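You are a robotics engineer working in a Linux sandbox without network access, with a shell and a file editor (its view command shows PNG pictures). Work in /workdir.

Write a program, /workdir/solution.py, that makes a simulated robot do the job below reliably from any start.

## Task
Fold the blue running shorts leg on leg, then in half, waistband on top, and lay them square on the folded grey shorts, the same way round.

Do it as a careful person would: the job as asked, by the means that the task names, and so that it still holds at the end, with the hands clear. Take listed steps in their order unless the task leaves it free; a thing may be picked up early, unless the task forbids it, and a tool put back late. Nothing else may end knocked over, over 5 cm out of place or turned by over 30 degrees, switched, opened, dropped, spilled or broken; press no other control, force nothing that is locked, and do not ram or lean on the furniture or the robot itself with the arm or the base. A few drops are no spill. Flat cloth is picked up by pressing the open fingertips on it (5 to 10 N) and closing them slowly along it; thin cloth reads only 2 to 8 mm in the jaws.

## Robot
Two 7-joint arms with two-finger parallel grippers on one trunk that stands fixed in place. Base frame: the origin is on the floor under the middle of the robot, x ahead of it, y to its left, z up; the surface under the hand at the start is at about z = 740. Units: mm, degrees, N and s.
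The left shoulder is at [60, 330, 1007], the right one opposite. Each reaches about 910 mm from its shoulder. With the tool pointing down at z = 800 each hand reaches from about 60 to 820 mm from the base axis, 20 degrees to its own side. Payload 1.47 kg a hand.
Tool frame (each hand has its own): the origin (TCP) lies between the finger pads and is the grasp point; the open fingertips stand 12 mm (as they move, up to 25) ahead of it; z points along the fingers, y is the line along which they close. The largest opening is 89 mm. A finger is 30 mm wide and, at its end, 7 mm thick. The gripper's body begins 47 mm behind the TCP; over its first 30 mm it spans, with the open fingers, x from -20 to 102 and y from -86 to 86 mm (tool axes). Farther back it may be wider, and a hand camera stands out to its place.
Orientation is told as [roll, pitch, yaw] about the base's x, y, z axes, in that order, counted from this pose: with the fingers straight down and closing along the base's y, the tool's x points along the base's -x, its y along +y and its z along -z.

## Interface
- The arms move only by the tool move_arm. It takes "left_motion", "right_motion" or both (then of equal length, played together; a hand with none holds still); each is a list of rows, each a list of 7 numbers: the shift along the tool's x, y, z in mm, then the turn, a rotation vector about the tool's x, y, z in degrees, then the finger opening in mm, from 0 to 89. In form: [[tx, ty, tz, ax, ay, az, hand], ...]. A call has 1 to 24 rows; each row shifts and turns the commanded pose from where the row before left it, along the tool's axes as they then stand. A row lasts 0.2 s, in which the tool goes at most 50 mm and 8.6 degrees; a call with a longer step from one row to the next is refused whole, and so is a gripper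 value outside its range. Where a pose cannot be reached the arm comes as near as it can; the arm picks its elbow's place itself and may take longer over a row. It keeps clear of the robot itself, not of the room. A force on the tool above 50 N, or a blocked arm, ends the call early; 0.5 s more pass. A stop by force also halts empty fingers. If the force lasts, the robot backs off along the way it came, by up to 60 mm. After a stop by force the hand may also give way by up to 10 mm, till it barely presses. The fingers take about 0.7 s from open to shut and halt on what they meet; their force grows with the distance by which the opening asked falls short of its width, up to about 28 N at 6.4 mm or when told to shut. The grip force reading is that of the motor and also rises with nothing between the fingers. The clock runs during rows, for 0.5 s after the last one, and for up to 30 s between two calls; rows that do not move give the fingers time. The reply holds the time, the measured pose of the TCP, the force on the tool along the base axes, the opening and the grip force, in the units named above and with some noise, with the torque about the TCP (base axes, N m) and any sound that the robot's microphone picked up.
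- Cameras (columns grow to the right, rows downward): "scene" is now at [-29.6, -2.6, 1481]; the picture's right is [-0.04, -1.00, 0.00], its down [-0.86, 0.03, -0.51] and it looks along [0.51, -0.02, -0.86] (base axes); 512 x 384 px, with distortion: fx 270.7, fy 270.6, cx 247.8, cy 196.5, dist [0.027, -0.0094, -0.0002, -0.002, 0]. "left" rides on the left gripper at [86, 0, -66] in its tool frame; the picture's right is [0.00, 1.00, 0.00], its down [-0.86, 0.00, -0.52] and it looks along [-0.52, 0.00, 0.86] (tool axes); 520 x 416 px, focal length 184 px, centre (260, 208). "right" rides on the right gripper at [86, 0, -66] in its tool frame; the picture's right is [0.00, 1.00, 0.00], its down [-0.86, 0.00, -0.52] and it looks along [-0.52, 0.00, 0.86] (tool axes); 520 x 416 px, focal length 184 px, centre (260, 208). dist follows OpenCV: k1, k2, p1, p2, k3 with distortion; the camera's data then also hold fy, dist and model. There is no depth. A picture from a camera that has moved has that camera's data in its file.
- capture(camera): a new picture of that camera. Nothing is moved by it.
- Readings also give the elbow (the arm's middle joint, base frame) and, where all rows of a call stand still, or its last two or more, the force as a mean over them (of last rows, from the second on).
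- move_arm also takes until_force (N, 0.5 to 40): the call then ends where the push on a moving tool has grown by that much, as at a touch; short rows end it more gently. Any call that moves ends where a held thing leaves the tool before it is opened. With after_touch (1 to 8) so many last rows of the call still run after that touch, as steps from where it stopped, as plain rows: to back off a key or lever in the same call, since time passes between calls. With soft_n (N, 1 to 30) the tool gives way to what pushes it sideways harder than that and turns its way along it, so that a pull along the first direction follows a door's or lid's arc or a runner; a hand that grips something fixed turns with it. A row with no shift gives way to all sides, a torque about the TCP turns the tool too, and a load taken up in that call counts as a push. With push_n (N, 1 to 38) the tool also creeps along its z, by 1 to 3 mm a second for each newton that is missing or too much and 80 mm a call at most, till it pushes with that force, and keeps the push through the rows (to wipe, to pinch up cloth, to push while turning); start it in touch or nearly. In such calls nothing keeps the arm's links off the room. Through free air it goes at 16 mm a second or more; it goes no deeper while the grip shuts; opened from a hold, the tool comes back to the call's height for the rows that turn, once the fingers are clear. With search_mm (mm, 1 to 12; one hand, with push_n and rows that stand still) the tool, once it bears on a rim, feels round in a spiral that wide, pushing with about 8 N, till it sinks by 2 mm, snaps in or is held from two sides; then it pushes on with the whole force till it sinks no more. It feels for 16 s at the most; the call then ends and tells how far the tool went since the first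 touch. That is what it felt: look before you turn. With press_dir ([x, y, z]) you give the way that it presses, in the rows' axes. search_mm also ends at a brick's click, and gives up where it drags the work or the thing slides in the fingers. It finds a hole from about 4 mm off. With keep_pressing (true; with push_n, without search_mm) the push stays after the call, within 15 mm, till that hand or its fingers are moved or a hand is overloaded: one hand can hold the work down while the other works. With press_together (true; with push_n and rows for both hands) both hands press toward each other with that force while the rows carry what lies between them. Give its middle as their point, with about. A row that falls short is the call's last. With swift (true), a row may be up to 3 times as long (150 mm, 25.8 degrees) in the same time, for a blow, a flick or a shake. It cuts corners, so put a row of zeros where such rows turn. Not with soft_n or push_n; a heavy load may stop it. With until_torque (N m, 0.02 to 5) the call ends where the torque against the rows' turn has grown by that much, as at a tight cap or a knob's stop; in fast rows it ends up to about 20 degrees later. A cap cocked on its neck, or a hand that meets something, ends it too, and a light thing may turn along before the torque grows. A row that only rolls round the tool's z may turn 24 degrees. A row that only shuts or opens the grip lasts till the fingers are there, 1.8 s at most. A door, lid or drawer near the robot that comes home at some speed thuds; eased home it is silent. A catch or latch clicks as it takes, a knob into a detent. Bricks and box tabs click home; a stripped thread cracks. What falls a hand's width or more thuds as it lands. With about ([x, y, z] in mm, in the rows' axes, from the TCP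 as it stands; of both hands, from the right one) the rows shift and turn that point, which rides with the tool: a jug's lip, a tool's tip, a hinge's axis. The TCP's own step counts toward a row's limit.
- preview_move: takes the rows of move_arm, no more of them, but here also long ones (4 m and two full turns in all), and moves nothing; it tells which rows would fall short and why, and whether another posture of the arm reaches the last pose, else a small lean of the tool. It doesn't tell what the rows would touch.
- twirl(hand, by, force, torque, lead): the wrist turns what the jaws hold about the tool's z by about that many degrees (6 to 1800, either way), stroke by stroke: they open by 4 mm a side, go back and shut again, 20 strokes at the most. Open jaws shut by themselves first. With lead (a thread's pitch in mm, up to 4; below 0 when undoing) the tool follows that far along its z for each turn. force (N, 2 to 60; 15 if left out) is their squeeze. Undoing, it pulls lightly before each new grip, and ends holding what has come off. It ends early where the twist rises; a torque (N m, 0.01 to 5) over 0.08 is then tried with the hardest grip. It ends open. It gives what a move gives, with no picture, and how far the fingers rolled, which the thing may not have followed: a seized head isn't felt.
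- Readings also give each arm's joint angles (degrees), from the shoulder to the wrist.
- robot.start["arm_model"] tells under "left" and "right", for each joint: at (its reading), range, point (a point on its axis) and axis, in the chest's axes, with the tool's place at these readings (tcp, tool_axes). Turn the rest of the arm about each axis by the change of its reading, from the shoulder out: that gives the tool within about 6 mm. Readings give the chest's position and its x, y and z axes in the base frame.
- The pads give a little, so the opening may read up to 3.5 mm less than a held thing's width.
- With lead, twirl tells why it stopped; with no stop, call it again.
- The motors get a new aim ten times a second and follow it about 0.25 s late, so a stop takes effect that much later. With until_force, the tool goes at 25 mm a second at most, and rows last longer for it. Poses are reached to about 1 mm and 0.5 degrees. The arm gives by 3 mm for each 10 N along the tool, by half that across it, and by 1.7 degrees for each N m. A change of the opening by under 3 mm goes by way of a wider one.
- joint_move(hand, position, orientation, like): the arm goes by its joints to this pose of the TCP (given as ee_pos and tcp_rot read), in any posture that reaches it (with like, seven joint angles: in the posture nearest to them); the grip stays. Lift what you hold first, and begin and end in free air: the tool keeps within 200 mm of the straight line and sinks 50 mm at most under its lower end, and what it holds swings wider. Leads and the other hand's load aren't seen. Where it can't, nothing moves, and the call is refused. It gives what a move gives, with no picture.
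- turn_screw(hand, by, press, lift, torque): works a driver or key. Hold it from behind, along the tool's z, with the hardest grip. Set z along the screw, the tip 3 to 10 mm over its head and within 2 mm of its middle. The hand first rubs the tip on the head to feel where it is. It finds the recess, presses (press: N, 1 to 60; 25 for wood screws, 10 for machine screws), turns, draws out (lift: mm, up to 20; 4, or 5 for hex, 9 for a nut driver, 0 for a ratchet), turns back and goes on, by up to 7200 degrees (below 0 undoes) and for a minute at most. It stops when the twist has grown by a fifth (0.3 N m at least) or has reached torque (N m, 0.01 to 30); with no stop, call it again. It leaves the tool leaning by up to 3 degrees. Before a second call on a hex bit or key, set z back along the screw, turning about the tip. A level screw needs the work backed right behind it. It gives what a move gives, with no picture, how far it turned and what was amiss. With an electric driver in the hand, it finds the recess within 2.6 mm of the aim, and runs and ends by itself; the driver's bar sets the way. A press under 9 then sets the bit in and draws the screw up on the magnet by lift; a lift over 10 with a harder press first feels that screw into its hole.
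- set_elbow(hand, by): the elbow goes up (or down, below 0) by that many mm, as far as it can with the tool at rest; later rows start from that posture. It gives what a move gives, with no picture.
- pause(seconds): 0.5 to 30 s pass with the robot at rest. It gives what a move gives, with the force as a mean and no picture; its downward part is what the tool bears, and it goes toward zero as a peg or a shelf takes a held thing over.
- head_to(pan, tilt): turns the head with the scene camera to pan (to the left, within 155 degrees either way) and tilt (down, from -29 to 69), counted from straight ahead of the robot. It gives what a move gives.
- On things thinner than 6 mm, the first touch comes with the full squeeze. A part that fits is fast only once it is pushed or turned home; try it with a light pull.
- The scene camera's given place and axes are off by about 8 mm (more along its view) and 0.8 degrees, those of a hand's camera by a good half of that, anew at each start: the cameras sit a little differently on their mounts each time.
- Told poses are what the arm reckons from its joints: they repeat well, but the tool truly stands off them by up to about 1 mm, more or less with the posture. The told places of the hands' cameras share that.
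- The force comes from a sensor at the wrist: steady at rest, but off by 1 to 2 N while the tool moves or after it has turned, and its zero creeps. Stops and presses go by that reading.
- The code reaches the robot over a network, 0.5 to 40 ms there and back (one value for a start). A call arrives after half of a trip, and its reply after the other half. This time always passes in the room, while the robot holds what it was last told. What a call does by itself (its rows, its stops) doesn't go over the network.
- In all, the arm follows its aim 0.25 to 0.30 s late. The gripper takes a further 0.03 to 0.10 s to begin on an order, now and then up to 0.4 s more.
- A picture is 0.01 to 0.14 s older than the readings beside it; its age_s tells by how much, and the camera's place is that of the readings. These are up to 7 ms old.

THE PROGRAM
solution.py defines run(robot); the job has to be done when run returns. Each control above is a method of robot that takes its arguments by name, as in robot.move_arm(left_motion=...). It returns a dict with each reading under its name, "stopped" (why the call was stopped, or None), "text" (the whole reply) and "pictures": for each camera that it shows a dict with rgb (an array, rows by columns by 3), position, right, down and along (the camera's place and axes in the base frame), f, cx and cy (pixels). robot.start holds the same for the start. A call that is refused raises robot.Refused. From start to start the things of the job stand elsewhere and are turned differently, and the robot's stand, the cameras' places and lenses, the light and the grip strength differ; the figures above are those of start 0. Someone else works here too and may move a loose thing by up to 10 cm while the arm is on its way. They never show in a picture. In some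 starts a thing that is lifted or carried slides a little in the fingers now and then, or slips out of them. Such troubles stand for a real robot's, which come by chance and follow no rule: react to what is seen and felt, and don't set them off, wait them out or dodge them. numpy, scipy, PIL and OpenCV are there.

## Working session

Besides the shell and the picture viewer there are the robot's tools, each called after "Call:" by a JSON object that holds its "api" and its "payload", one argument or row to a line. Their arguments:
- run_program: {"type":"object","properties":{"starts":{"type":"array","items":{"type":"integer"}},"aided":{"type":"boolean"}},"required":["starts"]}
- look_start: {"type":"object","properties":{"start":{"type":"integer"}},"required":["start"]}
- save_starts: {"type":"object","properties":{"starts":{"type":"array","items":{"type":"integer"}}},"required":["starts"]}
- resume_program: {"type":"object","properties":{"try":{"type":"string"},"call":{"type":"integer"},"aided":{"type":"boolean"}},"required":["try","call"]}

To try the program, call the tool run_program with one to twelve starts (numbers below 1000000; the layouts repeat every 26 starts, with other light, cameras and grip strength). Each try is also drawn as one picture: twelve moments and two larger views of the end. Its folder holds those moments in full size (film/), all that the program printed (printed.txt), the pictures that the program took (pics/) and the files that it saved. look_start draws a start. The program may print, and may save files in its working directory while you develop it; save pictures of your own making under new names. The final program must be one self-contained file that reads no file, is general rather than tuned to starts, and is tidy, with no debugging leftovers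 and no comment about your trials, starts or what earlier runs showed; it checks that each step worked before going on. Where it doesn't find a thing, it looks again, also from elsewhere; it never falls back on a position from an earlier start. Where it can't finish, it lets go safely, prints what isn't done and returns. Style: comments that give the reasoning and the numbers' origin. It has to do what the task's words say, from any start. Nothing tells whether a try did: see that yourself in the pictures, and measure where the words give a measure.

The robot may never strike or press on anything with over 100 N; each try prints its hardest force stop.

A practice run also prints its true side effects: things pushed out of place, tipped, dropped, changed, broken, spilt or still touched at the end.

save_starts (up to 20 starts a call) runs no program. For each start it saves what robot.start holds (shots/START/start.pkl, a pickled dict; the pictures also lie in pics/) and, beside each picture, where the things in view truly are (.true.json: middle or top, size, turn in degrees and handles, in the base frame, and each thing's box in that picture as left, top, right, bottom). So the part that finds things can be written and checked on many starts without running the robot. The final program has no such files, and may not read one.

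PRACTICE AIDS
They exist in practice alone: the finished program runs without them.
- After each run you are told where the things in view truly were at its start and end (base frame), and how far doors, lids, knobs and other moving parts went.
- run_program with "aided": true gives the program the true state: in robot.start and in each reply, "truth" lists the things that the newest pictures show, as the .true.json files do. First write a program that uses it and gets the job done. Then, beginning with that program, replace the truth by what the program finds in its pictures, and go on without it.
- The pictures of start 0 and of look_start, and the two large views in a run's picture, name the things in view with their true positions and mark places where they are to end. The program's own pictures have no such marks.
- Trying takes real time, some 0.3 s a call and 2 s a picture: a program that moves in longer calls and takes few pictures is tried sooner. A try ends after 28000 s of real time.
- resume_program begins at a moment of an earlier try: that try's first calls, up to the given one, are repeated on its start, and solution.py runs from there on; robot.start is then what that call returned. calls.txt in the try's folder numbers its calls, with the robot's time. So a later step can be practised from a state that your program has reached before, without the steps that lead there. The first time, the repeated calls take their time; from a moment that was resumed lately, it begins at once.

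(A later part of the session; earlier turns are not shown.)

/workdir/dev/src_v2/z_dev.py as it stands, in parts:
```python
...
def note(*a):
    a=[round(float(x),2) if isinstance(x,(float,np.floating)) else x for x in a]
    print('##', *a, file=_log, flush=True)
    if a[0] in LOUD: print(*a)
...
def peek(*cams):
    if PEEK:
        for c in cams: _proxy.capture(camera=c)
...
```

```bash
cd /workdir; ls; cat build.sh; wc -l src/*.py; cat src/a_base.py
```

```text
build.sh
dev
elb.py
ends.py
fin.py
hang.py
mont.py
ov.py
pics
runs
shots
show.sh
solution.py
src
start0
tools.py
tops.py
trace.py
zoom.py
#!/bin/bash
# build.sh 'python statements that override constants'
cd /workdir
( cat src/a_base.py src/b_eyes.py src/c_job.py dev/model.py src/z_dev.py; echo "PEEK=True"; echo "$1" ) > solution.py
python3 -c "import ast;ast.parse(open('solution.py').read())"
  251 src/a_base.py
  317 src/b_eyes.py
  421 src/c_job.py
   48 src/z_dev.py
 1037 total
"""Fold the blue shorts leg on leg, then in half, and lay them on the grey ones.

Lengths are in mm, angles in degrees, forces in N, all in the base frame.
"""
import cv2
import numpy as np
from scipy import ndimage, optimize
from scipy.spatial.transform import Rotation

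HANDS = ("left", "right")
TABLE = 740.0                       # height of the table top, as the task gives it
FREE_AIR = TABLE + 200              # joint moves may sink 50 mm and swing the 110 mm wide hand
UP = np.array([0.0, 0.0, 1.0])
DOWN = np.diag([-1.0, 1.0, -1.0])   # tool axes (columns) at roll, pitch and yaw 0


class Unfinished(Exception):
    """A step did not work; the text says which."""


# ------------------------------------------------------------------ geometry

def turn(vector):
    return Rotation.from_rotvec(vector, degrees=True).as_matrix()


def tool(yaw, lean=0.0, toward=0.0):
    """Tool axes: fingers down and turned by yaw, then leant to point toward a bearing."""
    b = np.radians(toward)
    return turn(lean * np.array([np.sin(b), -np.cos(b), 0])) @ turn(yaw * UP) @ DOWN


def grip_pose(point, axes, corner=0):
    """The TCP pose that puts the nearly shut fingertips at a point.

    The tips stand 25 mm ahead of the TCP and are 30 mm wide; a leaning hand
    touches with one of their corners (+1: the one on the camera's side).
    """
    return np.asarray(point, float) - axes @ [15.0 * corner, 0, 25], axes


def bearing(vector):
    return np.degrees(np.arctan2(vector[1], vector[0]))


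class Frame:
    """Axes on the table: s runs toward the waistband, t to the left of that."""

    def __init__(self, origin, angle):
        self.origin = np.array(origin[:2], float)
        self.angle = (angle + 180) % 360 - 180
        self.axes = turn(angle * UP)[:2, :2]

    def at(self, s, t, z):
        return np.append(self.origin + self.axes @ [s, t], z)

    def way(self, s, t, z=0.0):
        return np.append(self.axes @ [s, t], z)

    def local(self, points):
        return (np.asarray(points)[..., :2] - self.origin) @ self.axes

    def world(self, points):
        return self.origin + np.asarray(points) @ self.axes.T

    def moved(self, s, t, angle=0.0):
        return Frame(self.at(s, t, 0), self.angle + angle)


# ---------------------------------------------------------------------- arms

class Arm:
    """Kinematics of one arm, from the model that the robot hands over."""

    def __init__(self, start, hand):
        model = start["arm_model"][hand]
        chest = np.array(start["chest axes"], float).T
        place = np.array(start["chest position"], float)
        self.side = 1 if hand == "left" else -1
        self.shoulder = np.array([60.0, 330.0 * self.side, 1007.0])
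        self.at, self.range = np.array(model["at"]), np.array(model["range"])
        self.axis = np.array(model["axis"]) @ chest.T
        self.axis /= np.linalg.norm(self.axis, axis=1)[:, None]
        self.point = np.array(model["point"]) @ chest.T + place
        self.tcp = chest @ model["tcp"] + place
        self.axes = chest @ np.array(model["tool_axes"]).T

    def forward(self, joints):
        rot, shift, points, axes = np.eye(3), np.zeros(3), [], []
        for axis, point, angle in zip(self.axis, self.point, joints - self.at):
            points.append(rot @ point + shift)
            axes.append(rot @ axis)
            step = turn(axis * angle)
            shift, rot = rot @ (point - step @ point) + shift, rot @ step
        return rot @ self.tcp + shift, rot @ self.axes, np.array(points), np.array(axes)

    def posture(self, pose):
        """Joint angles for a pose with the elbow straight up (third joint at 0).

        That posture leaves the shoulder and the wrist far from their limits for
        the rows that follow. Damped least squares; 300 mm weigh as one radian.
        """
        best = None
        for roll in (-120, 0, 120):
            joints = np.array([-self.side * bearing(pose[0] - self.shoulder), 20, 0, 90, 0, 70, roll])
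            for _ in range(60):
                tcp, rot, points, axes = self.forward(joints)
                error = np.r_[(pose[0] - tcp) / 300, Rotation.from_matrix(pose[1] @ rot.T).as_rotvec(),
                              -0.1 * np.radians(joints[2])]
                jac = np.vstack([np.cross(axes, tcp - points).T / 300, axes.T, 0.1 * np.eye(7)[2]])
                step = np.degrees(np.linalg.solve(jac.T @ jac + 1e-3 * np.eye(7), jac.T @ error))
                joints = np.clip(joints + step / max(1, np.abs(step).max() / 15),
                                 self.range[:, 0] + 2, self.range[:, 1] - 2)
                if np.abs(step).max() < 0.05:
                    break
            cost = np.linalg.norm(error) + 1e-5 * abs(joints[6])
            if best is None or cost < best[0]:
                best = cost, joints
        return best[1]

    def slack(self, pose):
        """How much farther the arm could stretch at a pose (below 0: out of reach).

        In the arm's model the wrist's middle joint lies 247 mm behind the TCP and
        76 mm to its side, and at most 649 mm from the shoulder.
        """
        along = pose[1][:, 2]
        way = pose[0] - 247 * along - self.shoulder
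        ahead = way @ along
        return 649 - np.hypot(ahead, np.linalg.norm(way - ahead * along) - 76)

    def pulled_in(self, place, axes):
        """The same pose, or one just enough nearer to the shoulder to be in reach."""
        while self.slack((place, axes)) < 10:
            place = place + 0.02 * (self.shoulder - place) * [1, 1, 0]
        return place, axes


class Hands:
    """Moves both hands through poses (TCP, axes) given in the base frame."""

    def __init__(self, robot):
        self.robot = robot
        self.arms = {hand: Arm(robot.start, hand) for hand in HANDS}
        self.reading = robot.start
        self.asked = {hand: min(89.0, self.opening(hand)) for hand in HANDS}

    def pose(self, hand):
        rot = Rotation.from_euler("xyz", self.reading[hand + "_tcp_rot"], degrees=True)
        return np.array(self.reading[hand + "_ee_pos"], float), rot.as_matrix() @ DOWN

    def opening(self, hand):
        return float(self.reading[hand + "_opening"])

    def holds(self, hand):
        """Shut fingers read 0 when empty, give or take one step of the reading (0.3 mm)."""
        return self.asked[hand] == 0 and self.opening(hand) > 0.5

    def rows(self, paths, step, swivel=7.5, least=1):
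        """Rows that take each hand along its list of poses, all in step."""
        rows = {hand: [] for hand in paths}
        tracks = {hand: [self.pose(hand)] + list(path) for hand, path in paths.items()}
        for i in range(len(next(iter(paths.values())))):
            legs = {hand: (track[i][1], track[i + 1][0] - track[i][0],
                           Rotation.from_matrix(track[i][1].T @ track[i + 1][1]).as_rotvec(degrees=True))
                    for hand, track in tracks.items()}
            count = int(np.ceil(max(max(least, np.linalg.norm(shift) / step, np.linalg.norm(rot) / swivel)
                                    for _, shift, rot in legs.values())))
            for hand, (axes, shift, rot) in legs.items():
                for k in range(count):
                    local = (axes @ turn(rot * k / count)).T @ shift / count
                    rows[hand].append([*local.tolist(), *(rot / count).tolist(), self.asked[hand]])
        return rows

    def play(self, rows, **options):
        """Send rows, 24 to a call; tells whether all of them ran."""
        for i in range(0, len(next(iter(rows.values()))), 24):
            self.reading = self.robot.move_arm(
                **{hand + "_motion": rows[hand][i:i + 24] for hand in rows}, **options)
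            if self.reading["stopped"]:
                return False
        return True

    def move(self, step=40, **paths):
        """Follow the paths at up to step mm a row; tells whether the hands arrived."""
        return self.play(self.rows(paths, step)) and all(
            np.linalg.norm(self.pose(hand)[0] - path[-1][0]) < 15 for hand, path in paths.items())

    def reaches(self, **paths):
        rows = self.rows(paths, 4000, 179)
        reply = self.robot.preview_move(**{hand + "_motion": rows[hand] for hand in rows})
        return "every row is in reach" in reply["text"]

    def fingers(self, opening, hands, count=3, **options):
        """Take the fingers evenly to an opening in so many rows."""
        rows = {hand: [[0.0] * 6 + [float(np.clip(width, 0, 89))]
                       for width in np.linspace(self.opening(hand), opening, count + 1)[1:]]
                for hand in hands}
        self.asked.update({hand: float(opening) for hand in hands})
        return self.play(rows, **options)

    def swing(self, hand, pose):
        """Take an empty hand to a pose in free air, in the elbow-up posture."""
        arm = self.arms[hand]

        def raised(place, axes):
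            return arm.pulled_in(np.append(place[:2], max(place[2], FREE_AIR)), axes)

        def by_joints(goal):
            angles = Rotation.from_matrix(goal[1] @ DOWN.T).as_euler("xyz", degrees=True)
            try:
                self.reading = self.robot.joint_move(
                    hand=hand, position=goal[0].tolist(), orientation=angles.tolist(),
                    like=arm.posture(goal).tolist())
            except self.robot.Refused:
                return False
            return np.linalg.norm(self.pose(hand)[0] - goal[0]) < 10

        def by_stages():
            """The planner may find no way for a long move, so offer it shorter ones."""
            for share, height in ((0.5, 1000), (0.25, 1080), (0.75, 950)):
                place = self.pose(hand)[0] * (1 - share) + pose[0] * share
                if by_joints((np.array([max(place[0], 400), place[1], height]), pose[1])) and by_joints(above):
                    return True
            return self.reaches(**{hand: [above]}) and self.move(**{hand: [above]})

        above = raised(*pose)
        if self.pose(hand)[0][2] < FREE_AIR - 5:
            self.move(**{hand: [raised(*self.pose(hand))]})
        if not (by_joints(above) or by_stages()):
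            raise Unfinished(f"the {hand} hand found no way to {np.round(pose[0])}")
        if np.linalg.norm(above[0] - pose[0]) > 1:
            self.move(**{hand: [pose]})

    def touch(self, hand, pose):
        """Feel down onto the cloth, at a pose whose fingertips lie on the surface below it."""
        place, axes = pose
        self.move(**{hand: [(place + 36 * UP, axes)]})
        self.play(self.rows({hand: [(place - 12 * UP, axes)]}, 10), until_force=4)

    def press(self, hand, opening, count, **options):
        """Press straight down with 7 N, the middle of the 5 to 10 N that the task advises."""
        return self.fingers(opening, [hand], count, push_n=7, press_dir=(-UP @ self.pose(hand)[1]).tolist(), **options)

    def gather(self, hand):
        """Shut the pressing fingers by about 8 mm a row; gives the thickness between them."""
        # Cloth that springs aside between the fingers can end the call early.
        for _ in range(4):
            if self.press(hand, 0, max(2, round(self.opening(hand) / 8))):
                break
        return self.opening(hand)
```

```bash
cd /workdir; cat src/b_eyes.py
```

```text
# -------------------------------------------------------------------- vision

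class View:
    """One picture, with what is needed to lay it out on a level plane."""

    def __init__(self, picture, place, axes, blue_from, opening):
        self.picture, self.place, self.axes = picture, place, axes
        rgb = cv2.GaussianBlur(picture["rgb"].astype(np.float32), (0, 0), 0.7) + 8
        self.blueness = np.log(rgb[..., 2] / rgb[..., 0]) - blue_from
        self.light = np.log(rgb.mean(2))
        self.clear = np.ones(self.light.shape, np.float32)
        if opening is not None:
            # A hand's own fingers and body, outlined in its pictures with 10 px to spare.
            tip = 0.92 * opening + 30
            for side in (-1, 1):
                finger = [(max(0, 0.7 * opening - 12), 220), (tip, 220), (tip + 170, 370), (260, 400),
                          (260, 416), (0, 416), (0, 355), (max(0, 0.7 * opening - 12), 355)]
                cv2.fillPoly(self.clear, [np.int32([(260 + side * u, v) for u, v in finger])], 0)

    def pixels(self, points):
        local = (points - self.place) @ self.axes.T
        depth = np.maximum(local[..., 2], 1.0)
        x, y = local[..., 0] / depth, local[..., 1] / depth
        r2 = x * x + y * y
        if self.picture.get("dist") is not None:
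            k1, k2, p1, p2, k3 = self.picture["dist"]
            gain = 1 + r2 * (k1 + r2 * (k2 + r2 * k3))
            x, y = (x * gain + 2 * p1 * x * y + p2 * (r2 + 2 * x * x),
                    y * gain + p1 * (r2 + 2 * y * y) + 2 * p2 * x * y)
        u = self.picture["cx"] + self.picture["f"] * x
        v = self.picture["cy"] + self.picture.get("fy", self.picture["f"]) * y
        ahead = r2 < 3.5  # the lens model only holds out to the picture's corners
        return np.where(ahead, u, -9).astype(np.float32), np.where(ahead, v, -9).astype(np.float32)


class Map:
    """A view laid out on the plane at height z, in a square round a frame's origin."""

    def __init__(self, view, frame, z, reach, cell=2.0):
        self.frame, self.cell = frame, cell
        self.ticks = np.arange(-reach, reach + cell / 2, cell)
        self.grid = np.stack(np.meshgrid(self.ticks, self.ticks, indexing="ij"), -1)
        u, v = view.pixels(np.dstack([frame.world(self.grid), np.full(self.grid.shape[:2], z)]))
        self.seen = cv2.remap(view.clear, u, v, cv2.INTER_LINEAR) > 0.99
        self.light = cv2.remap(view.light, u, v, cv2.INTER_LINEAR)
        self.blue = self.seen & (cv2.remap(view.blueness, u, v, cv2.INTER_LINEAR) > 0)

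    def cloth(self):
        """Mask of the largest blue patch, or None if there is none of 30 cm2."""
        labels, count = ndimage.label(ndimage.binary_opening(self.blue, iterations=1))
        sizes = np.bincount(labels.ravel(), minlength=2)[1:]
        if sizes.max() * self.cell ** 2 < 3000:
            return None
        return ndimage.binary_fill_holes(labels == 1 + sizes.argmax())

    def outline(self, mask):
        """The rim of a mask as (s, t) points, and which of them are true edges and not
        just the border of what the camera sees."""
        rims, _ = cv2.findContours(mask.astype(np.uint8), cv2.RETR_EXTERNAL, cv2.CHAIN_APPROX_NONE)
        cols, rows = max(rims, key=len)[:, 0].T
        return self.grid[rows, cols], ndimage.binary_erosion(self.seen, iterations=3)[rows, cols]


class Eyes:
    """Takes pictures, with each hand camera's mounting error taken out."""

    def __init__(self, robot, hands):
        self.robot, self.hands = robot, hands
        self.mount = {}       # hand -> (shift along the camera's axes, roll, quality of the fit)
        self.blue_from = {}   # camera -> log(blue / red) above which a pixel is blue cloth

    def look(self, camera):
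        picture = self.robot.capture(camera=camera)["pictures"][camera]
        place = np.array(picture["position"], float)
        axes = np.array([picture[name] for name in ("right", "down", "along")], float)
        opening = None
        if camera in HANDS:
            opening = self.hands.opening(camera)
            if opening > 87 and self.mount.get(camera, (0, 0, 0))[2] < 0.85:
                fit = self.fit_mount(picture, place, axes, self.hands.pose(camera))
                if fit[2] > self.mount.get(camera, (0, 0, 0.55))[2]:
                    self.mount[camera] = fit
            shift, roll, _ = self.mount.get(camera, (np.zeros(3), 0.0, 0))
            place, axes = place + shift @ axes, turn(roll * UP) @ axes
        if camera not in self.blue_from:
            # Whatever the colour cast, the cloth reads about 0.6 above the table and 0.4
            # above white and grey things, so the limit is put 0.28 under the cloth's value.
            values = View(picture, place, axes, 0, None).blueness
            if (values > 0.22).sum() > 2000:
                self.blue_from[camera] = np.median(values[values > 0.22]) - 0.28
        return View(picture, place, axes, self.blue_from.get(camera, 0.2), opening)

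    @staticmethod
    def fit_mount(picture, place, axes, pose):
        """Shift and roll of a hand camera, from where it sees its own wide-open fingertips.

        The tips' outline follows from their given size: 30 mm wide, 7 mm thick, 89 mm
        apart and 12 mm ahead of the TCP. They are darker than all that lies behind them.
        """
        points, normals = [], []
        for side in (-1, 1):
            corners = np.array([(15, 51.5, -2), (15, 51.5, 12), (15, 44.5, 12), (-15, 44.5, 12),
                                (-15, 44.5, -16)]) * [1, side, 1]
            corners = (corners @ pose[1].T + pose[0] - place) @ axes.T
            for a, b, count in zip(corners, corners[1:], (6, 6, 14, 14)):
                way = b[:2] / b[2] - a[:2] / a[2]
                points.extend(a + np.linspace(0.15, 0.85, count)[:, None] * (b - a))
                normals.extend([side * np.array([-way[1], way[0]]) / np.linalg.norm(way)] * count)
        points, normals = np.array(points), np.array(normals)
        light = np.log(cv2.GaussianBlur(picture["rgb"].max(2).astype(np.float32), (0, 0), 0.8) + 10)

        def contrast(shift, roll, gap):
            local = (points - shift[..., None, :]) @ turn(roll * UP).T
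            uv = local[..., :2] / local[..., 2:] * picture["f"] + [picture["cx"], picture["cy"]]
            outer, inner = (ndimage.map_coordinates(light, [p[..., 1], p[..., 0]], order=1)
                            for p in (uv + gap * normals, uv - gap * normals))
            return np.tanh(2 * (outer - inner)).mean(-1)

        # The task puts the error at about 4 mm; three times that is searched.
        shifts = np.stack(np.meshgrid(*[np.arange(-12, 12.1, 2)] * 3), -1).reshape(-1, 3)
        first = np.append(shifts[contrast(shifts, 0, 2.5).argmax()], 0)
        fit = optimize.minimize(
            lambda x: -contrast(x[:3], x[3], 1.2), first, method="Nelder-Mead",
            options={"initial_simplex": first + np.vstack([np.zeros(4), np.diag([1, 1, 1, 0.5])]),
                     "xatol": 0.03})
        return fit.x[:3], fit.x[3], -fit.fun


WORKSPACE = Frame((550, -150), 0)   # middle of what the two hands can reach on the table


def farthest(points, direction):
    return points[(points @ direction).argmax()]


class OpenShorts:
    """The shorts lying open: their frame and their four corners."""

    def __init__(self, hem, waist):
        self.hem, self.waist = hem, waist   # each: left corner, right corner
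        self.frame = Frame((hem.mean(0) + waist.mean(0)) / 2, bearing(waist.mean(0) - hem.mean(0)))
        self.length = np.linalg.norm(waist.mean(0) - hem.mean(0))
        self.hem_half = np.linalg.norm(hem[0] - hem[1]) / 2
        self.waist_half = np.linalg.norm(waist[0] - waist[1]) / 2


def find_open(view):
    """The shorts if they lie open and in full view, else None."""
    chart = Map(view, WORKSPACE, TABLE + 5, 800)
    mask = chart.cloth()
    if mask is None:
        return None
    rim, _ = chart.outline(mask)
    rim = WORKSPACE.world(rim)
    # The deepest dent in the outline is the gap between the legs; it points at the waist.
    hull = np.sort(cv2.convexHull(np.float32(rim), returnPoints=False)[:, 0])
    dents = []
    for i, j in zip(hull, np.append(hull[1:], hull[0] + len(rim))):
        part = rim[np.arange(i, j + 1) % len(rim)]
        edge = Frame(part[0], bearing(part[-1] - part[0]))
        depth = edge.local(part)[:, 1]
        deepest = depth[np.abs(depth).argmax()]
        dents.append((abs(deepest), edge.angle + 90 * np.sign(deepest)))
    depth, angle = max(dents)
    if depth < 100:
        return None
    frame = Frame(rim.mean(0), angle)
    local = frame.local(rim)
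    shorts = OpenShorts(*(frame.world([farthest(local, (s, 1)), farthest(local, (s, -1))]) for s in (-1, 1.4)))
    # Open shorts are their own mirror image; a turned-over or hidden part spoils that.
    mask = Map(view, shorts.frame, TABLE + 5, 420).cloth()
    shorts.symmetry = (mask & mask[:, ::-1]).sum() / (mask | mask[:, ::-1]).sum()
    return shorts if shorts.symmetry > 0.9 else None


def find_corner(view, near, angle, direction, z, within=60):
    """The cloth's corner that points in a direction (s, t), close to a place; else None."""
    chart = Map(view, Frame(near, angle), z, within + 30, 1.0)
    mask = chart.cloth()
    if mask is None:
        return None
    rim, real = chart.outline(mask)
    best = (rim @ direction).argmax()
    if not real[best] or np.linalg.norm(rim[best]) > within:
        return None
    return chart.frame.world(rim[best])


# Outline (s, t) of folded shorts about the middle of their bounding box, measured on the
# grey pair from above: centre fold, cross fold, side of the legs, hems, hip and waistband.
FOLDED = np.array([(136, 151), (-131, 155), (-140, -121), (-104, -142), (48, -154), (60, -63),
                   (92, -44), (134, -42)], float)
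# The dark lines on top of them: the waistband's seam and the side edge of the waist part.
SEAMS = np.array([[(94, 145), (94, -35)], [(50, -61), (-20, -90)], [(-20, -90), (-100, -114)]], float)
PILE_TOP = TABLE + 27   # two folded pairs
PATTERN = 180           # half the side of a square that holds the pile


def steps(view, frame, reach, cell):
    """Steps from dark to light at the height of the pile's top, as (s, t) vectors.

    Their length levels off at 1, so that faint edges count nearly as much as strong
    ones (the cloth on the table gives about 0.5); soft shadows hardly count.
    """
    chart = Map(view, frame, PILE_TOP - 2, reach, cell)
    slope = 3 * np.dstack(np.gradient(cv2.GaussianBlur(chart.light, (0, 0), 1.2)))
    usable = ndimage.binary_erosion(chart.seen & ~chart.blue, iterations=2)
    return np.float32(slope * (usable / (np.linalg.norm(slope, axis=2) + 0.25))[..., None])


def draw_steps(edges, cell):
    """A pattern of steps from edges (from, to) that have the light side on their right."""
    pattern = np.zeros((int(2 * PATTERN / cell) + 1,) * 2 + (2,), np.float32)
    for a, b in edges:
        points = np.linspace(a, b, int(np.linalg.norm(b - a)))
        np.add.at(pattern, tuple(np.int32(np.round((points + PATTERN) / cell)).T),
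                  np.array([b[1] - a[1], a[0] - b[0]]) / np.linalg.norm(b - a))
    return pattern / np.linalg.norm(pattern, axis=2).sum()


def match(view, frame, pattern, shift, angles):
    """The score and the frame of a pattern's best fit, within a shift and turns from a frame."""
    cell, fits = 2 * PATTERN / (len(pattern) - 1), []
    for angle in angles:
        turned = frame.moved(0, 0, angle)
        scores = cv2.matchTemplate(steps(view, turned, PATTERN + shift, cell), pattern, cv2.TM_CCORR)
        place = np.array(np.unravel_index(scores.argmax(), scores.shape)) * cell - shift
        fits.append((scores.max(), turned.moved(*place)))
    return max(fits, key=lambda fit: fit[0])


def find_pile(view, near=None):
    """The frame of the grey shorts, by their outline; None if they are not in view.

    Given a frame near them, the view is one from above and the result is exact. Cast
    shadows widen the open edges, so that fit rests on the two folds and the seams.
    """
    outline = list(zip(FOLDED, np.roll(FOLDED, -1, 0)))
    search = (near, draw_steps(outline, 5), 150, range(-40, 41, 4)) if near else (
        WORKSPACE, draw_steps(outline, 5), 620, range(-180, 180, 4))
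    score, frame = match(view, *search)
    note("pilefit", score)
    if score < 0.25:
        return None
    if near:
        banks = []   # of a dark line: a step to either side, 3 mm from its middle
        for a, b in SEAMS:
            aside = 3 * np.array([b[1] - a[1], a[0] - b[0]]) / np.linalg.norm(b - a)
            banks += [(a + aside, b + aside), (b - aside, a - aside)]
        score, frame = match(view, frame, draw_steps(outline[:2] + banks, 1.5), 30, np.arange(-8, 8.1, 0.5))
        note("fine", score)
    return frame if score > 0.15 else None


def follow_pile(before, frame, view):
    """Where a later picture of the same camera shows what lay in a frame before."""
    pattern = steps(before, frame, PATTERN, 3)
    # Only the pile and 20 mm round it count, as all else stands still or is the robot.
    inside = cv2.fillPoly(np.zeros(pattern.shape[:2], np.uint8), [np.int32((FOLDED[:, ::-1] + PATTERN) / 3)], 1)
    pattern *= ndimage.binary_dilation(inside, iterations=7)[..., None]
    pattern /= np.sum(pattern ** 2)
    stayed = match(view, frame, pattern, 3, [0])[0]
    score, moved = match(view, frame, pattern, 135, range(-30, 31, 1))
    note("follow", stayed, score, frame.local(moved.origin), moved.angle - frame.angle)
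    return moved if score > max(0.4, 1.5 * stayed) else frame


def fit_line(along, across):
    """Slope and offset of a straight edge; bulges on up to a third of it don't count."""
    keep = np.ones(len(along), bool)
    for _ in range(4):
        slope, offset = np.polyfit(along[keep], across[keep], 1)
        miss = np.abs(across - slope * along - offset)
        keep = miss <= np.percentile(miss, 67)
    return slope, offset


class Parcel:
    """Shorts that are folded once or twice. The frame lies in the corner of the
    waistband's edge and the centre fold, so the cloth is at s < 0 and t < 0."""

    def __init__(self, view, guess, z):
        self.found, self.middle = False, None
        chart = Map(view, guess, z, 460)
        mask = chart.cloth()
        if mask is None:
            return
        rim, real = chart.outline(mask)
        self.middle = guess.world(rim.mean(0))
        if real.mean() < 0.97:
            return
        rim, frame = guess.world(rim), guess
        for _ in range(2):
            s, t = frame.local(rim).T
            # The centre fold is straight from the waistband down to the crotch.
            side = (s < s.max() - 25) & (s > s.max() - 235) & (t > (t.max() + np.median(t)) / 2)
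            if side.sum() < 40:
                return
            slope, offset = fit_line(s[side], t[side])
            frame = frame.moved(0, offset, np.degrees(np.arctan(slope)))
        s, t = frame.local(rim).T
        top = (t < -20) & (t > -160) & (s > s.max() - 60)
        if top.sum() < 30:
            return
        self.skew = np.degrees(np.arctan(fit_line(t[top], s[top])[0]))
        self.frame = frame.moved(np.median(s[top]), 0)
        self.rim = self.frame.local(rim)
        self.length, self.width = np.ptp(self.rim, axis=0)
        self.area = mask.sum() * chart.cell ** 2
        self.found = True

    def across(self, s):
        """Left and right edge (t) at a place along the shorts."""
        cut = self.rim[np.abs(self.rim[:, 0] - s) < 12, 1]
        return cut.max(), cut.min()
```

```bash
cd /workdir; cat src/c_job.py
```

```text
# ----------------------------------------------------------------------- job

CLOTH = TABLE + 2   # top of one layer

# Leg on leg. Offsets are (s, t) in the shorts' frame, from a corner to the fingertips.
# With the jaws 40 mm open one finger lands beside the cloth and rolls its edge in, so
# the grip ends up right at the corner and still has 15 mm of cloth in it.
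EDGE_OPENING = 40
HEM_IN, WAIST_IN = (12, -13), (-21, -10)
# Turned over, the rolled-in edge lies beyond the fingers, so they stop that much short.
HEM_OUT, WAIST_OUT = (5, 36), (-23, 30)
# Where the centre line may lie (x, y, bearing): farther right or ahead the left hand
# can't reach the right waist corner, nearer the hems would hang over the table's edge.
CENTRE_LOW, CENTRE_HIGH = (500, 135, -2), (515, 400, 6)

# In half. The waist part makes the parcel's length: the grey pair's, less 12 mm for
# the roll of the fold.
WAIST_PART = np.ptp(FOLDED[:, 0]) - 12
# The lower layer only follows the upper one by friction and makes the lower ridge,
# so the jaws gather nearly all they can.
FOLD_OPENING = 84
# The fingers are 30 mm wide: the left ones just fit inside the centre fold, the right
# ones keep 20 mm more from the two loose edges.
LEFT_IN, RIGHT_IN = 18, 35
# The left hand points across the body, which adds 200 mm to its reach toward the pile.
LEFT_LEAN = 52
HANG = 232   # of the waistband below the fingertips
# Way of the fingertips over the pile: (s from its near edge, height). The waistband lands
# just beyond the far edge and is drawn taut by the slope of the way. The 36 mm of cloth
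# in the jaws fall over to the near edge.
LAY_WAY = [(290, HANG + 48), (290, HANG), (242, 190), (190, 145), (132, 100), (79, 55), (36, 16)]
LAY_TILT = 30   # the hands point forward, so that the fold falls over toward the robot


class Again(Unfinished):
    """A step did not work, but may after a new look."""


def both(*pairs):
    """Paths for both hands from pairs of (left pose, right pose)."""
    return {"left": [pair[0] for pair in pairs], "right": [pair[1] for pair in pairs]}


def shifted(pair, shift):
    return [(place + shift, axes) for place, axes in pair]


def fold_grips(frame, span, z, tilt=0.0):
    """Both hands on the cross fold, span apart, the left one at the frame's origin."""
    axes = turn(frame.angle * UP) @ turn([0, -tilt, 0])
    return (grip_pose(frame.at(0, 0, z), axes @ tool(90, LEFT_LEAN, -90), -1),
            grip_pose(frame.at(0, -span, z), axes @ tool(90)))


class Job:
    def __init__(self, robot):
        self.robot = robot
        self.hands = Hands(robot)
        self.eyes = Eyes(robot, self.hands)

    # ---------------------------------------------------------------- looking

    def stand_back(self):
        """Open hands high up and to the sides, out of the scene camera's view of the work."""
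        self.hands.swing("left", (np.array([480.0, 480, 1000]), tool(180)))
        self.hands.swing("right", (np.array([450.0, -500, 1070]), tool(90)))
        self.hands.fingers(89, HANDS, 2)

    def scene_views(self):
        """The scene as the head stands, then ahead, to the right and to the left."""
        yield self.eyes.look("scene")
        for pan in (0, -30, 30):
            self.robot.head_to(pan=pan, tilt=56)
            yield self.eyes.look("scene")

    def look_down(self, place):
        """From 370 mm up the right hand sees a whole parcel, clear of its fingers."""
        self.hands.swing("right", self.hands.arms["right"].pulled_in(np.append(place[:2], TABLE + 370), tool(90)))
        return self.eyes.look("right")

    def find_shorts(self):
        for view in self.scene_views():
            shorts = find_open(view)
            if shorts:
                return shorts
        raise Unfinished("the blue shorts don't lie open and flat in view")

    def measure(self, guess, z):
        """The folded shorts seen from above; the hand follows them if they are elsewhere."""
        place = guess.origin
        for _ in range(3):
            parcel = Parcel(self.look_down(place), Frame(place, guess.angle), z)
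            if parcel.found:
                return parcel
            if parcel.middle is None:
                self.stand_back()
                parcel = Parcel(self.eyes.look("scene"), WORKSPACE, z)
            if parcel.middle is None:
                break
            place = parcel.middle
        raise Unfinished("the blue shorts can't be made out")

    def locate_pile(self):
        """The grey shorts' frame as the hand sees it, and the scene's view with their frame in it."""
        self.stand_back()
        for view in self.scene_views():
            rough = find_pile(view)
            if rough:
                exact = find_pile(self.look_down(rough.origin), rough)
                if exact:
                    return exact, (view, rough)
                self.stand_back()
        raise Unfinished("the grey shorts are not in view")

    # ----------------------------------------------------------------- moving

    def carry(self, step, **paths):
        """Move with the cloth; tells whether every hand still holds it at the end."""
        hands = self.hands
        holding = [hand for hand in paths if hands.holds(hand)]
        for _ in range(3):
            lead = next(iter(paths))
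            track = np.array([hands.pose(lead)[0]] + [place for place, _ in paths[lead]])
            arrived = hands.move(step, **paths)
            if arrived or not all(map(hands.holds, holding)):
                return all(map(hands.holds, paths))
            # Cloth that settles in the jaws can end a call: go on from the leg reached.
            gaps = np.linalg.norm(track - hands.pose(lead)[0], axis=1)
            leg = (gaps[:-1] + gaps[1:] - np.linalg.norm(np.diff(track, axis=0), axis=1)).argmin()
            paths = {hand: path[leg:] for hand, path in paths.items()}
        raise Unfinished("an arm is held up")

    def let_go(self):
        """Set down whatever is held, no lower than the pile is high, and stand back."""
        hands = self.hands
        holding = [hand for hand in HANDS if hands.holds(hand)]
        if holding:
            drop = min(hands.pose(hand)[0][2] for hand in holding) - (PILE_TOP + 50)
            if drop > 0:
                hands.move(25, **{hand: shifted([hands.pose(hand)], -drop * UP) for hand in holding})
        hands.fingers(EDGE_OPENING, HANDS, 2)
        self.stand_back()

    # ------------------------------------------------------------- leg on leg

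    def pick_corner(self, hand, near, angle, direction, hover, grip):
        """Look at a corner from close by and pinch it; grip gives the pose for its place."""
        hands = self.hands
        for height in (860, 920, 860):
            view_pose = Frame(near, angle).at(*hover, height), tool(angle + 180)
            hands.swing(hand, hands.arms[hand].pulled_in(*view_pose))
            hands.fingers(EDGE_OPENING, [hand], 2)
            corner = find_corner(self.eyes.look(hand), near, angle, direction, TABLE + 7, 90)
            note("corner", hand, near, corner)
            if corner is not None:
                near = corner
                pose = grip(Frame(corner, angle))
                hands.touch(hand, pose)
                # Thin cloth reads 2 mm or more; less means that only its very edge is caught.
                if hands.gather(hand) >= 2:
                    return pose
                hands.fingers(EDGE_OPENING, [hand], 2)
        raise Again(f"the {hand} hand got no hold of its corner")

    def fold_legs(self, shorts):
        """Turn the left leg over onto the right one; gives a frame amid the result."""
        hands, angle = self.hands, shorts.frame.angle

        def hem_grip(corner):
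            # The right hand reaches across. Where that is too far it leans, about the line
            # of its jaws so that both fingers still touch, and turns along with the arm.
            for lean in range(0, 36, 2):
                pose = grip_pose(corner.at(*HEM_IN, CLOTH), tool(angle + 177 + lean, lean, angle - 3 + lean), -1)
                if hands.arms["right"].slack(pose) > 8:
                    break
            return pose

        place, axes = self.pick_corner("right", shorts.hem[0], angle, (-1, 1), (-20, -80), hem_grip)
        twist = (bearing(axes[:, 0]) - angle + 180) % 360 - 180
        hem_tip = place + axes @ [-15, 0, 25]
        peek("right")
        # Leaning to the left, the right hand takes its arm out of the left one's way.
        self.carry(30, right=[grip_pose(hem_tip + 26 * UP, tool(angle + 180 + twist, 35, angle + 90), -1)])
        place, axes = self.pick_corner(
            "left", shorts.waist[0], angle, (1, 1), (-34, -12),
            lambda corner: grip_pose(corner.at(*WAIST_IN, CLOTH), tool(angle + 180)))
        waist_tip = place + axes @ [0, 0, 25]
        peek("left")

        # The grips swing about the centre line and keep their distance, so the side stays taut.
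        r_hem, r_waist = shorts.hem_half - HEM_OUT[1], shorts.waist_half - WAIST_OUT[1]
        half = np.sqrt(np.sum((waist_tip - hem_tip) ** 2) - (r_hem - r_waist) ** 2) / 2
        angle = bearing(waist_tip - hem_tip) + np.degrees(np.arctan2(r_hem - r_waist, 2 * half))
        now = Frame((waist_tip + hem_tip) / 2, angle).moved(0, -(r_hem + r_waist) / 2)
        x, y, angle = np.clip([*now.origin, angle], CENTRE_LOW, CENTRE_HIGH)
        line = Frame((x, y), angle)

        def arc(degrees):
            # A little inside the circle, or the lower leg would be lifted and dragged.
            rise, out = 0.88 * np.sin(np.radians(degrees)), 0.98 * np.cos(np.radians(degrees))
            share = np.clip((degrees - 20) / 150, 0, 1)
            return (grip_pose(line.at(half, r_waist * out, CLOTH + 8 + r_waist * rise),
                              tool(angle + 180, 30 * share, angle)),
                    grip_pose(line.at(-half, r_hem * out, CLOTH + 8 + r_hem * rise),
                              tool(angle + 180 + twist * (1 - 2 * share), 35 * (1 - share), angle + 90), -1))

        # First the shorts are drawn to that line, low over the table.
        start = shifted(arc(8), line.way(0, line.local(now.origin)[1]))
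        if not (self.carry(25, **both(start, arc(14))) and self.carry(30, **both(*map(arc, (45, 67, 90, 113))))):
            # What is still held goes back the way it came.
            reached = min((8, 45, 67, 90, 113), key=lambda a: np.linalg.norm(arc(a)[1][0] - hands.pose("right")[0]))
            hands.move(30, **both(*[arc(a) for a in (90, 67, 45, 8) if a <= reached]))
            raise Again("a corner slipped out of the fingers")

        # Here each hand's camera looks down on the lower corner that it is bound for.
        plan = line.at(-shorts.length / 2, -shorts.hem_half, 0), line.at(shorts.length / 2, -shorts.waist_half, 0)
        for onward in (124, 135, None):
            hem = find_corner(self.eyes.look("right"), plan[0], angle, (-1, -1), TABLE + 4, 80)
            waist = find_corner(self.eyes.look("left"), plan[1], angle, (1, -1), TABLE + 6, 80)
            note("corners", hem, waist)
            if hem is not None and waist is not None:
                break
            if onward is None:
                hands.move(30, **both(*map(arc, (113, 90, 67, 45, 8))))
                raise Again("the corners of the lower leg were not in view")
            self.carry(25, **both(arc(onward)))
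        lower = bearing(waist - hem) - np.degrees(np.arctan2(shorts.hem_half - shorts.waist_half, shorts.length))
        ends = (grip_pose(Frame(waist, lower).at(*WAIST_OUT, CLOTH + 20), arc(180)[0][1]),
                grip_pose(Frame(hem, lower).at(*HEM_OUT, CLOTH + 14), arc(180)[1][1], -1))
        misses = [(end[0] - aim[0]) * [1, 1, 0] for end, aim in zip(ends, arc(180))]
        way = [[(place + share * miss, axes) for (place, axes), miss in zip(arc(degrees), misses)]
               for degrees, share in ((135, 0.6), (155, 1), (168, 1))]
        if not self.carry(25, **both(*way, ends)):
            hands.move(25, **both(ends))
        peek("left", "right")
        # The half-open fingers leave outward, which brushes the rolled-in edge flat. They
        # go only as far as takes both past the edge, since the pile may be close by.
        hands.fingers(26, HANDS, 2)
        hands.move(20, **both(*(shifted(ends, line.way(0, -48, rise)) for rise in (4, 70))))
        return Frame(hem, lower).moved(shorts.length / 2, shorts.hem_half / 2)

    def check_legs(self, place):
        """The shorts measured anew; leg on leg they are as wide as the grey pair."""
        parcel = self.measure(place, TABLE + 10)
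        waist = np.subtract(*parcel.across(-20))
        note("parcel", parcel.frame.origin, parcel.frame.angle, parcel.length, parcel.width, waist, parcel.area, parcel.skew)
        # The task allows 25 mm in size.
        if (abs(parcel.width - np.ptp(FOLDED[:, 1])) > 25 or abs(waist - (FOLDED[0, 1] - FOLDED[-1, 1])) > 25
                or parcel.length < 1.5 * WAIST_PART):
            raise Again("the legs don't lie neatly on each other")
        return parcel

    # ------------------------------------------------- in half, onto the pile

    def fold_in_half(self, parcel):
        """Lift the shorts by the line of the cross fold, so that the legs hang in behind
        the waist part; gives the distance between the grips."""
        hands = self.hands
        span = -parcel.across(-WAIST_PART)[1] - LEFT_IN - RIGHT_IN
        # The left fingers close first and gather 6 mm more of the waist part than the
        # right ones; turning the line by 1.5 degrees makes up for that.
        line = parcel.frame.moved(-WAIST_PART, -LEFT_IN, 1.5)
        for hand, pose in reversed(list(zip(HANDS, fold_grips(line, span, CLOTH + 100)))):
            hands.swing(hand, pose)
        hands.fingers(FOLD_OPENING, HANDS, 2)
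        left, right = fold_grips(line, span, CLOTH)
        # The right hand holds the cloth down meanwhile, or the left one would draw it from under it.
        hands.touch("right", right)
        hands.press("right", FOLD_OPENING, 3, keep_pressing=True)
        hands.touch("left", left)
        # Two layers read 8 mm in the jaws, one under 5. At the centre fold the lower layer
        # hangs from the upper one, but the right hand must have both.
        if hands.gather("left") < 2 or hands.gather("right") < 5:
            raise Again("the fingers got no hold of the cross fold")
        if not self.carry(20, **both(fold_grips(line, span, CLOTH + 80))):
            raise Again("the cross fold slipped out of the fingers")
        # High enough for the hanging cloth to pass 50 mm over the pile.
        if not self.carry(30, **both(fold_grips(line, span, CLOTH + 330))):
            raise Unfinished("the cross fold slipped out of the fingers")
        return span

    def plan_laying(self, pile, span):
        """Pairs of poses along LAY_WAY.

        The left hand can't reach over the far edge of a far pile. Then the cloth is rolled out
        along a slanting line: it is stiff in its plane, so with the left hand lower, nearer and
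        farther left than the right one the laid part still comes to lie square.
        """
        arm = self.hands.arms["left"]
        # Released, the fold spreads about 5 mm to the left of where it is held.
        corner = pile.moved(FOLDED[:, 0].min(), FOLDED[:, 1].max() - 5 - LEFT_IN)

        def grips(s, height, slant, aside=0):
            share = np.interp(height, (LAY_WAY[-1][1], HANG), (0, 1))
            # The slant is a turn about the foot of the hanging left edge, which the stiff
            # fold holds up to 45 mm ahead of the fingers. Less tilt keeps the left hand
            # pointing below its arm's line, where the wrist needn't flip.
            foot = corner.at(s + 45 * share, aside, PILE_TOP + 5 + max(0, height - HANG))
            rot = turn(slant * share * UP) @ turn(corner.way(-slant * share, 0))
            pair = fold_grips(corner.moved(s, aside), span, PILE_TOP + 5 + height, LAY_TILT - slant * share / 2)
            return [(foot + rot @ (place - foot), rot @ axes) for place, axes in pair]

        def in_reach(pair):
            return arm.slack(pair[0]) > 3

        # Past 32 degrees nearly all the weight would hang from the right hand. What is
        # still missing then, the hands keep to the left.
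        slant = next((a for a in range(32) if all(in_reach(grips(*point, a)) for point in LAY_WAY[:4])), 32)
        path = [next(filter(in_reach, (grips(*point, slant, aside) for aside in range(0, 150, 3))), None)
                for point in LAY_WAY]
        note("lay", slant, [next((aside for aside in range(0, 150, 3) if in_reach(grips(*point, slant, aside))), None) for point in LAY_WAY])
        if None in path:
            raise Unfinished("the grey shorts are out of reach")
        return path

    def lay(self, pile, sighting, span):
        """Lay the hanging shorts on the pile; gives the pile's frame as last seen."""
        hands = self.hands
        before, seen = sighting
        for _ in range(3):
            path = self.plan_laying(pile, span)
            if not self.carry(30, **both(path[0])):
                raise Unfinished("the cross fold slipped out of the fingers")
            # The pile may have been moved meanwhile. The scene camera's own error
            # drops out between two of its pictures.
            view = self.eyes.look("scene")
            now = follow_pile(before, seen, view)
            if now is seen:
                break
            pile = pile.moved(*seen.local(now.origin), now.angle - seen.angle)
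            before, seen = view, now
        # From here on the cloth bears on the pile, so even after a slip it is best laid on.
        if not (self.carry(25, **both(*path[1:5])) and self.carry(20, **both(*path[5:]))):
            hands.move(20, **both(path[-1]))
        peek("left", "right")

        def leaving(hand, place, axes, rise):
            # The fingers draw off along their own line, so that they don't lift the fold. The
            # right hand straightens up meanwhile, or its wrist would back into its shoulder.
            upright = turn(pile.way(0, LAY_TILT * rise / 95 if hand == "right" else 0))
            return grip_pose(place + axes @ [0, 0, 25] + pile.way(-30, 0, rise), upright @ axes)

        hands.fingers(36, HANDS, 2)
        hands.move(25, **{hand: [leaving(hand, *end, rise) for rise in (45, 95)] for hand, end in zip(HANDS, path[-1])})
        # The left arm lies across the body; it comes home in a straight line.
        hands.move(left=[(np.array([450.0, 100, 950]), hands.pose("left")[1])])
        return pile

    def stroke(self, pile, start, way):
        """Smooth the parcel with the right fingertips, at 4 N: half of what a pinch takes."""
        hands, axes = self.hands, tool(pile.angle + 180)
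        hands.swing("right", (pile.at(*start, PILE_TOP + 70), axes))
        hands.fingers(50, ["right"], 2)
        hands.play(hands.rows({"right": [(pile.at(*start, PILE_TOP + 5), axes)]}, 10), until_force=2)
        touch = hands.pose("right")
        hands.play(hands.rows({"right": [touch, touch, *shifted([touch], pile.way(*way))]}, 5), push_n=4)
        hands.move(right=shifted([hands.pose("right")], 50 * UP))
        hands.fingers(89, ["right"], 2)

    def check_pile(self, pile):
        """Compare the parcel with the grey pair; a waistband that lies short is stroked out."""
        for last in (False, False, True):
            parcel = self.measure(pile, PILE_TOP + 15)
            rim = pile.local(parcel.frame.world(parcel.rim))
            off = np.r_[rim.min(0) - FOLDED.min(0), rim.max(0) - FOLDED.max(0)]
            corner = farthest(rim, (1, 1))
            # The waistband's corner is rounded, so in its place it reads 4 mm short.
            short = FOLDED[0] - 4 - corner
            # A stroke may take all layers along; even then no edge is to stick out by over 10 mm.
            way = np.clip(short, np.minimum(0, -10 - off[:2]), np.maximum(0, 10 - off[2:]))
            note("result", off, short, parcel.frame.angle - pile.angle, parcel.area, parcel.skew)
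            if last or not 16 < np.linalg.norm(short) < 50 or np.linalg.norm(way) < 6:
                break
            self.stroke(pile, corner - (40, 45), way)
        if np.abs(off).max() > 25:
            raise Unfinished(f"the shorts lie {np.abs(off).max():.0f} mm off the edges of the grey pair")

    # -------------------------------------------------------------- the whole

    def attempt(self, step):
        """Run a step up to three times, letting go in between."""
        for _ in range(2):
            try:
                return step()
            except Again as why:
                print(f"Once more, as {why}.")
                self.let_go()
        return step()

    def run(self):
        self.stand_back()
        for hand in HANDS:
            self.eyes.look(hand)   # with the fingers wide open, to find the camera's mounting
        place = None

        def legs():
            nonlocal place
            place = self.fold_legs(self.find_shorts())
            self.stand_back()
            self.check_legs(place)

        def half():
            return *self.locate_pile(), self.fold_in_half(self.check_legs(place))

        self.attempt(legs)
        pile = self.lay(*self.attempt(half))
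        self.stand_back()
        self.check_pile(pile)


def run(robot):
    job = Job(robot)
    try:
        job.run()
    except (Unfinished, robot.Refused) as why:
        print(f"The shorts are not folded and stacked as asked: {why}.")
        try:
            job.let_go()
        except (Unfinished, robot.Refused) as why:
            print(f"The hands have not stood back: {why}.")
```

```bash
cd /workdir; cat > final.sh <<'EOF'
#!/bin/bash
# final.sh: the clean program, without note() and peek() lines
cd /workdir
cat src/a_base.py src/b_eyes.py src/c_job.py | grep -v -E '^\s*(note|peek)\(' > solution.py
python3 -c "import ast;ast.parse(open('solution.py').read())"
python3 -m pyflakes solution.py 2>/dev/null
grep -n -E 'note\(|peek\(|truth' solution.py
wc -l solution.py
EOF
chmod +x final.sh; ./final.sh; cat src/z_dev.py; cat fin.py; cat ends.py; ls runs | tail -15
```

```text
977 solution.py

# ================= development wrapper
import time as _time
np.set_printoptions(precision=1, suppress=True, linewidth=200)
_log = open('log.txt', 'w')
def note(*a):
    a=[round(float(x),2) if isinstance(x,(float,np.floating)) else x for x in a]
    print('##', *a, file=_log, flush=True)
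    if a[0] in LOUD: print(*a)
LOUD=('result',)
def peek(*cams):
    if PEEK:
        for c in cams: _proxy.capture(camera=c)
class _Proxy:
    def __init__(s, r):
        s.r = r; s.n = 0; s.Refused = r.Refused; s.start = dict(r.start); s.truth=s.grey=None
        if 'left_ee_pos' not in s.start: s.start.update(r.pause(seconds=0.5))
        s.start.setdefault('arm_model', MODEL['arm_model'])
        if s.start['arm_model'] is MODEL['arm_model']: s.start.update({k:MODEL[k] for k in ('chest axes','chest position')})
    def __getattr__(s, name):
        def call(**kw):
            s.n += 1; t = _time.time()
            try: L = getattr(s.r, name)(**kw)
            except s.r.Refused as e:
                print(s.n, name, 'REFUSED', e, file=_log, flush=True); raise
            hs = [h for h in HANDS if h + '_motion' in kw or kw.get('hand') == h]
            out = [s.n, name, kw.get('camera', ''), *[f'{k}={v}' for k, v in kw.items() if k in ('until_force', 'push_n')], '%.0fs' % (_time.time() - t)]
            if 'left_ee_pos' in L and name != 'preview_move':
                out += ['t', L['time_s']] + [f"{h[0]} {[round(v) for v in L[h+'_ee_pos']]} {[round(v) for v in L[h+'_tcp_rot']]} F{L[h+'_ft_force']} o{L[h+'_opening']} q{[round(v) for v in L[h+'_joint angles']]}" for h in hs]
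            ex = [l for l in L['text'].split('\n') if not l.startswith(('time_s', 'left_', 'right_', 'chest', 'head', 'left joints', 'right joints'))]
            if name != 'capture': out += [x[:260] for x in ex]
            for T in L.get('truth') or []:
                if 'blue' in T['name']:
                    x = f"T {T['own_corners']} top {T['top_z']} neck {T.get('neck')}".replace('.0', '')
                    if x != s.truth: out.append('\n      ' + x)
                    s.truth = x
                if 'grey' in T['name']:
                    x = f"G {T['centre']} {T['yaw']+90}".replace('.0', '')
                    if x != s.grey: out.append('\n      ' + x)
                    s.grey = x
            print(*out, file=_log, flush=True)
            return L
        return call
_run = run
def run(robot):
    global _proxy
    _proxy = _Proxy(robot)
    _run(_proxy)
# fin.py RUN.. : top view and side view of the end
import sys,glob,cv2,numpy as np
from tools import *
ims=[]
for run in sys.argv[1:]:
  for d in sorted(glob.glob(f'runs/{run}*')):
    p=load(sorted(glob.glob(d+'/pics/*right.png'))[-1]); c=p['position']+np.array([0,86,0])
    im=ortho(p,785,(int(c[0])-190,int(c[0])+190),(int(c[1])-190,int(c[1])+190),1,False)
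    im=np.clip(255*(im/np.percentile(im,90)*.8)**.75,0,255).astype('u1').copy()
    cv2.putText(im,d[5:],(4,16),0,0.55,(0,255,255),2)
    f=cv2.imread(sorted(glob.glob(d+'/film/*.png'))[-1])[:,53:587]
    b=(f[...,0].astype(int)-f[...,2]>25); ys,xs=np.nonzero(b); y,x=int(np.median(ys)),int(np.median(xs))
    f=np.pad(f,((80,80),(80,80),(0,0)))[y+80-45:y+80+55,x+80-63:x+80+64]
    f=cv2.resize(f,(380,300),interpolation=cv2.INTER_CUBIC); f=np.clip(255*(f/np.percentile(f,90)*.8)**.75,0,255).astype('u1')
    ims.append(np.vstack([im,f]))
n=min(len(ims),4)
while len(ims)%n: ims.append(ims[0]*0)
cv2.imwrite('pics/m.png',np.vstack([np.hstack(ims[i:i+n]) for i in range(0,len(ims),n)]))
# ends.py RUN.. : true corners at the end in the grey pair's frame (aided runs)
import re,sys,glob,numpy as np,ast
exec(open('src/a_base.py').read())
np.set_printoptions(precision=0,suppress=True,linewidth=200)
for run in sys.argv[1:]:
  A=[]
  for d in sorted(glob.glob(f'runs/{run}*')):
    L=open(d+'/log.txt').read().split('\n')
    k=[i for i,l in enumerate(L) if l.startswith('## result')]
    if not k or d[-3:] in ('262','265'): continue
    g=[l.strip() for l in L if l.strip().startswith('G ')][-1]; G=Frame(ast.literal_eval(g[2:g.index(']')+1]),float(g.split()[-1]))
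    l=[l for l in L[:k[0]] if l.strip().startswith('T ')][-1]
    C=np.array(eval(l.strip()[2:l.strip().index(']]')+2])+[eval(l.split('neck')[1])]); q=G.local(C)
    r=[float(x) for x in re.findall(r'-?[\d.]+',L[k[0]][9:])]
    A.append(np.r_[q.ravel(),int(l.split('top')[1].split()[0])-772,r[:4],r[6]*10,r[8]*10])
    if len(sys.argv)==2: print(d[5:].replace('start',''),A[-1])
  print(run,'      hemU      hemL      wL        wU       neck    top   off  angle*10 skew*10'); print('mean',np.mean(A,0)); print('sd  ',np.std(A,0))
029_start293
029_start294
029_start298
029_start305
029_start314
029_start340
030_start263
030_start264
030_start266
030_start269
030_start270
030_start271
030_start272
030_start273
030_start274
```

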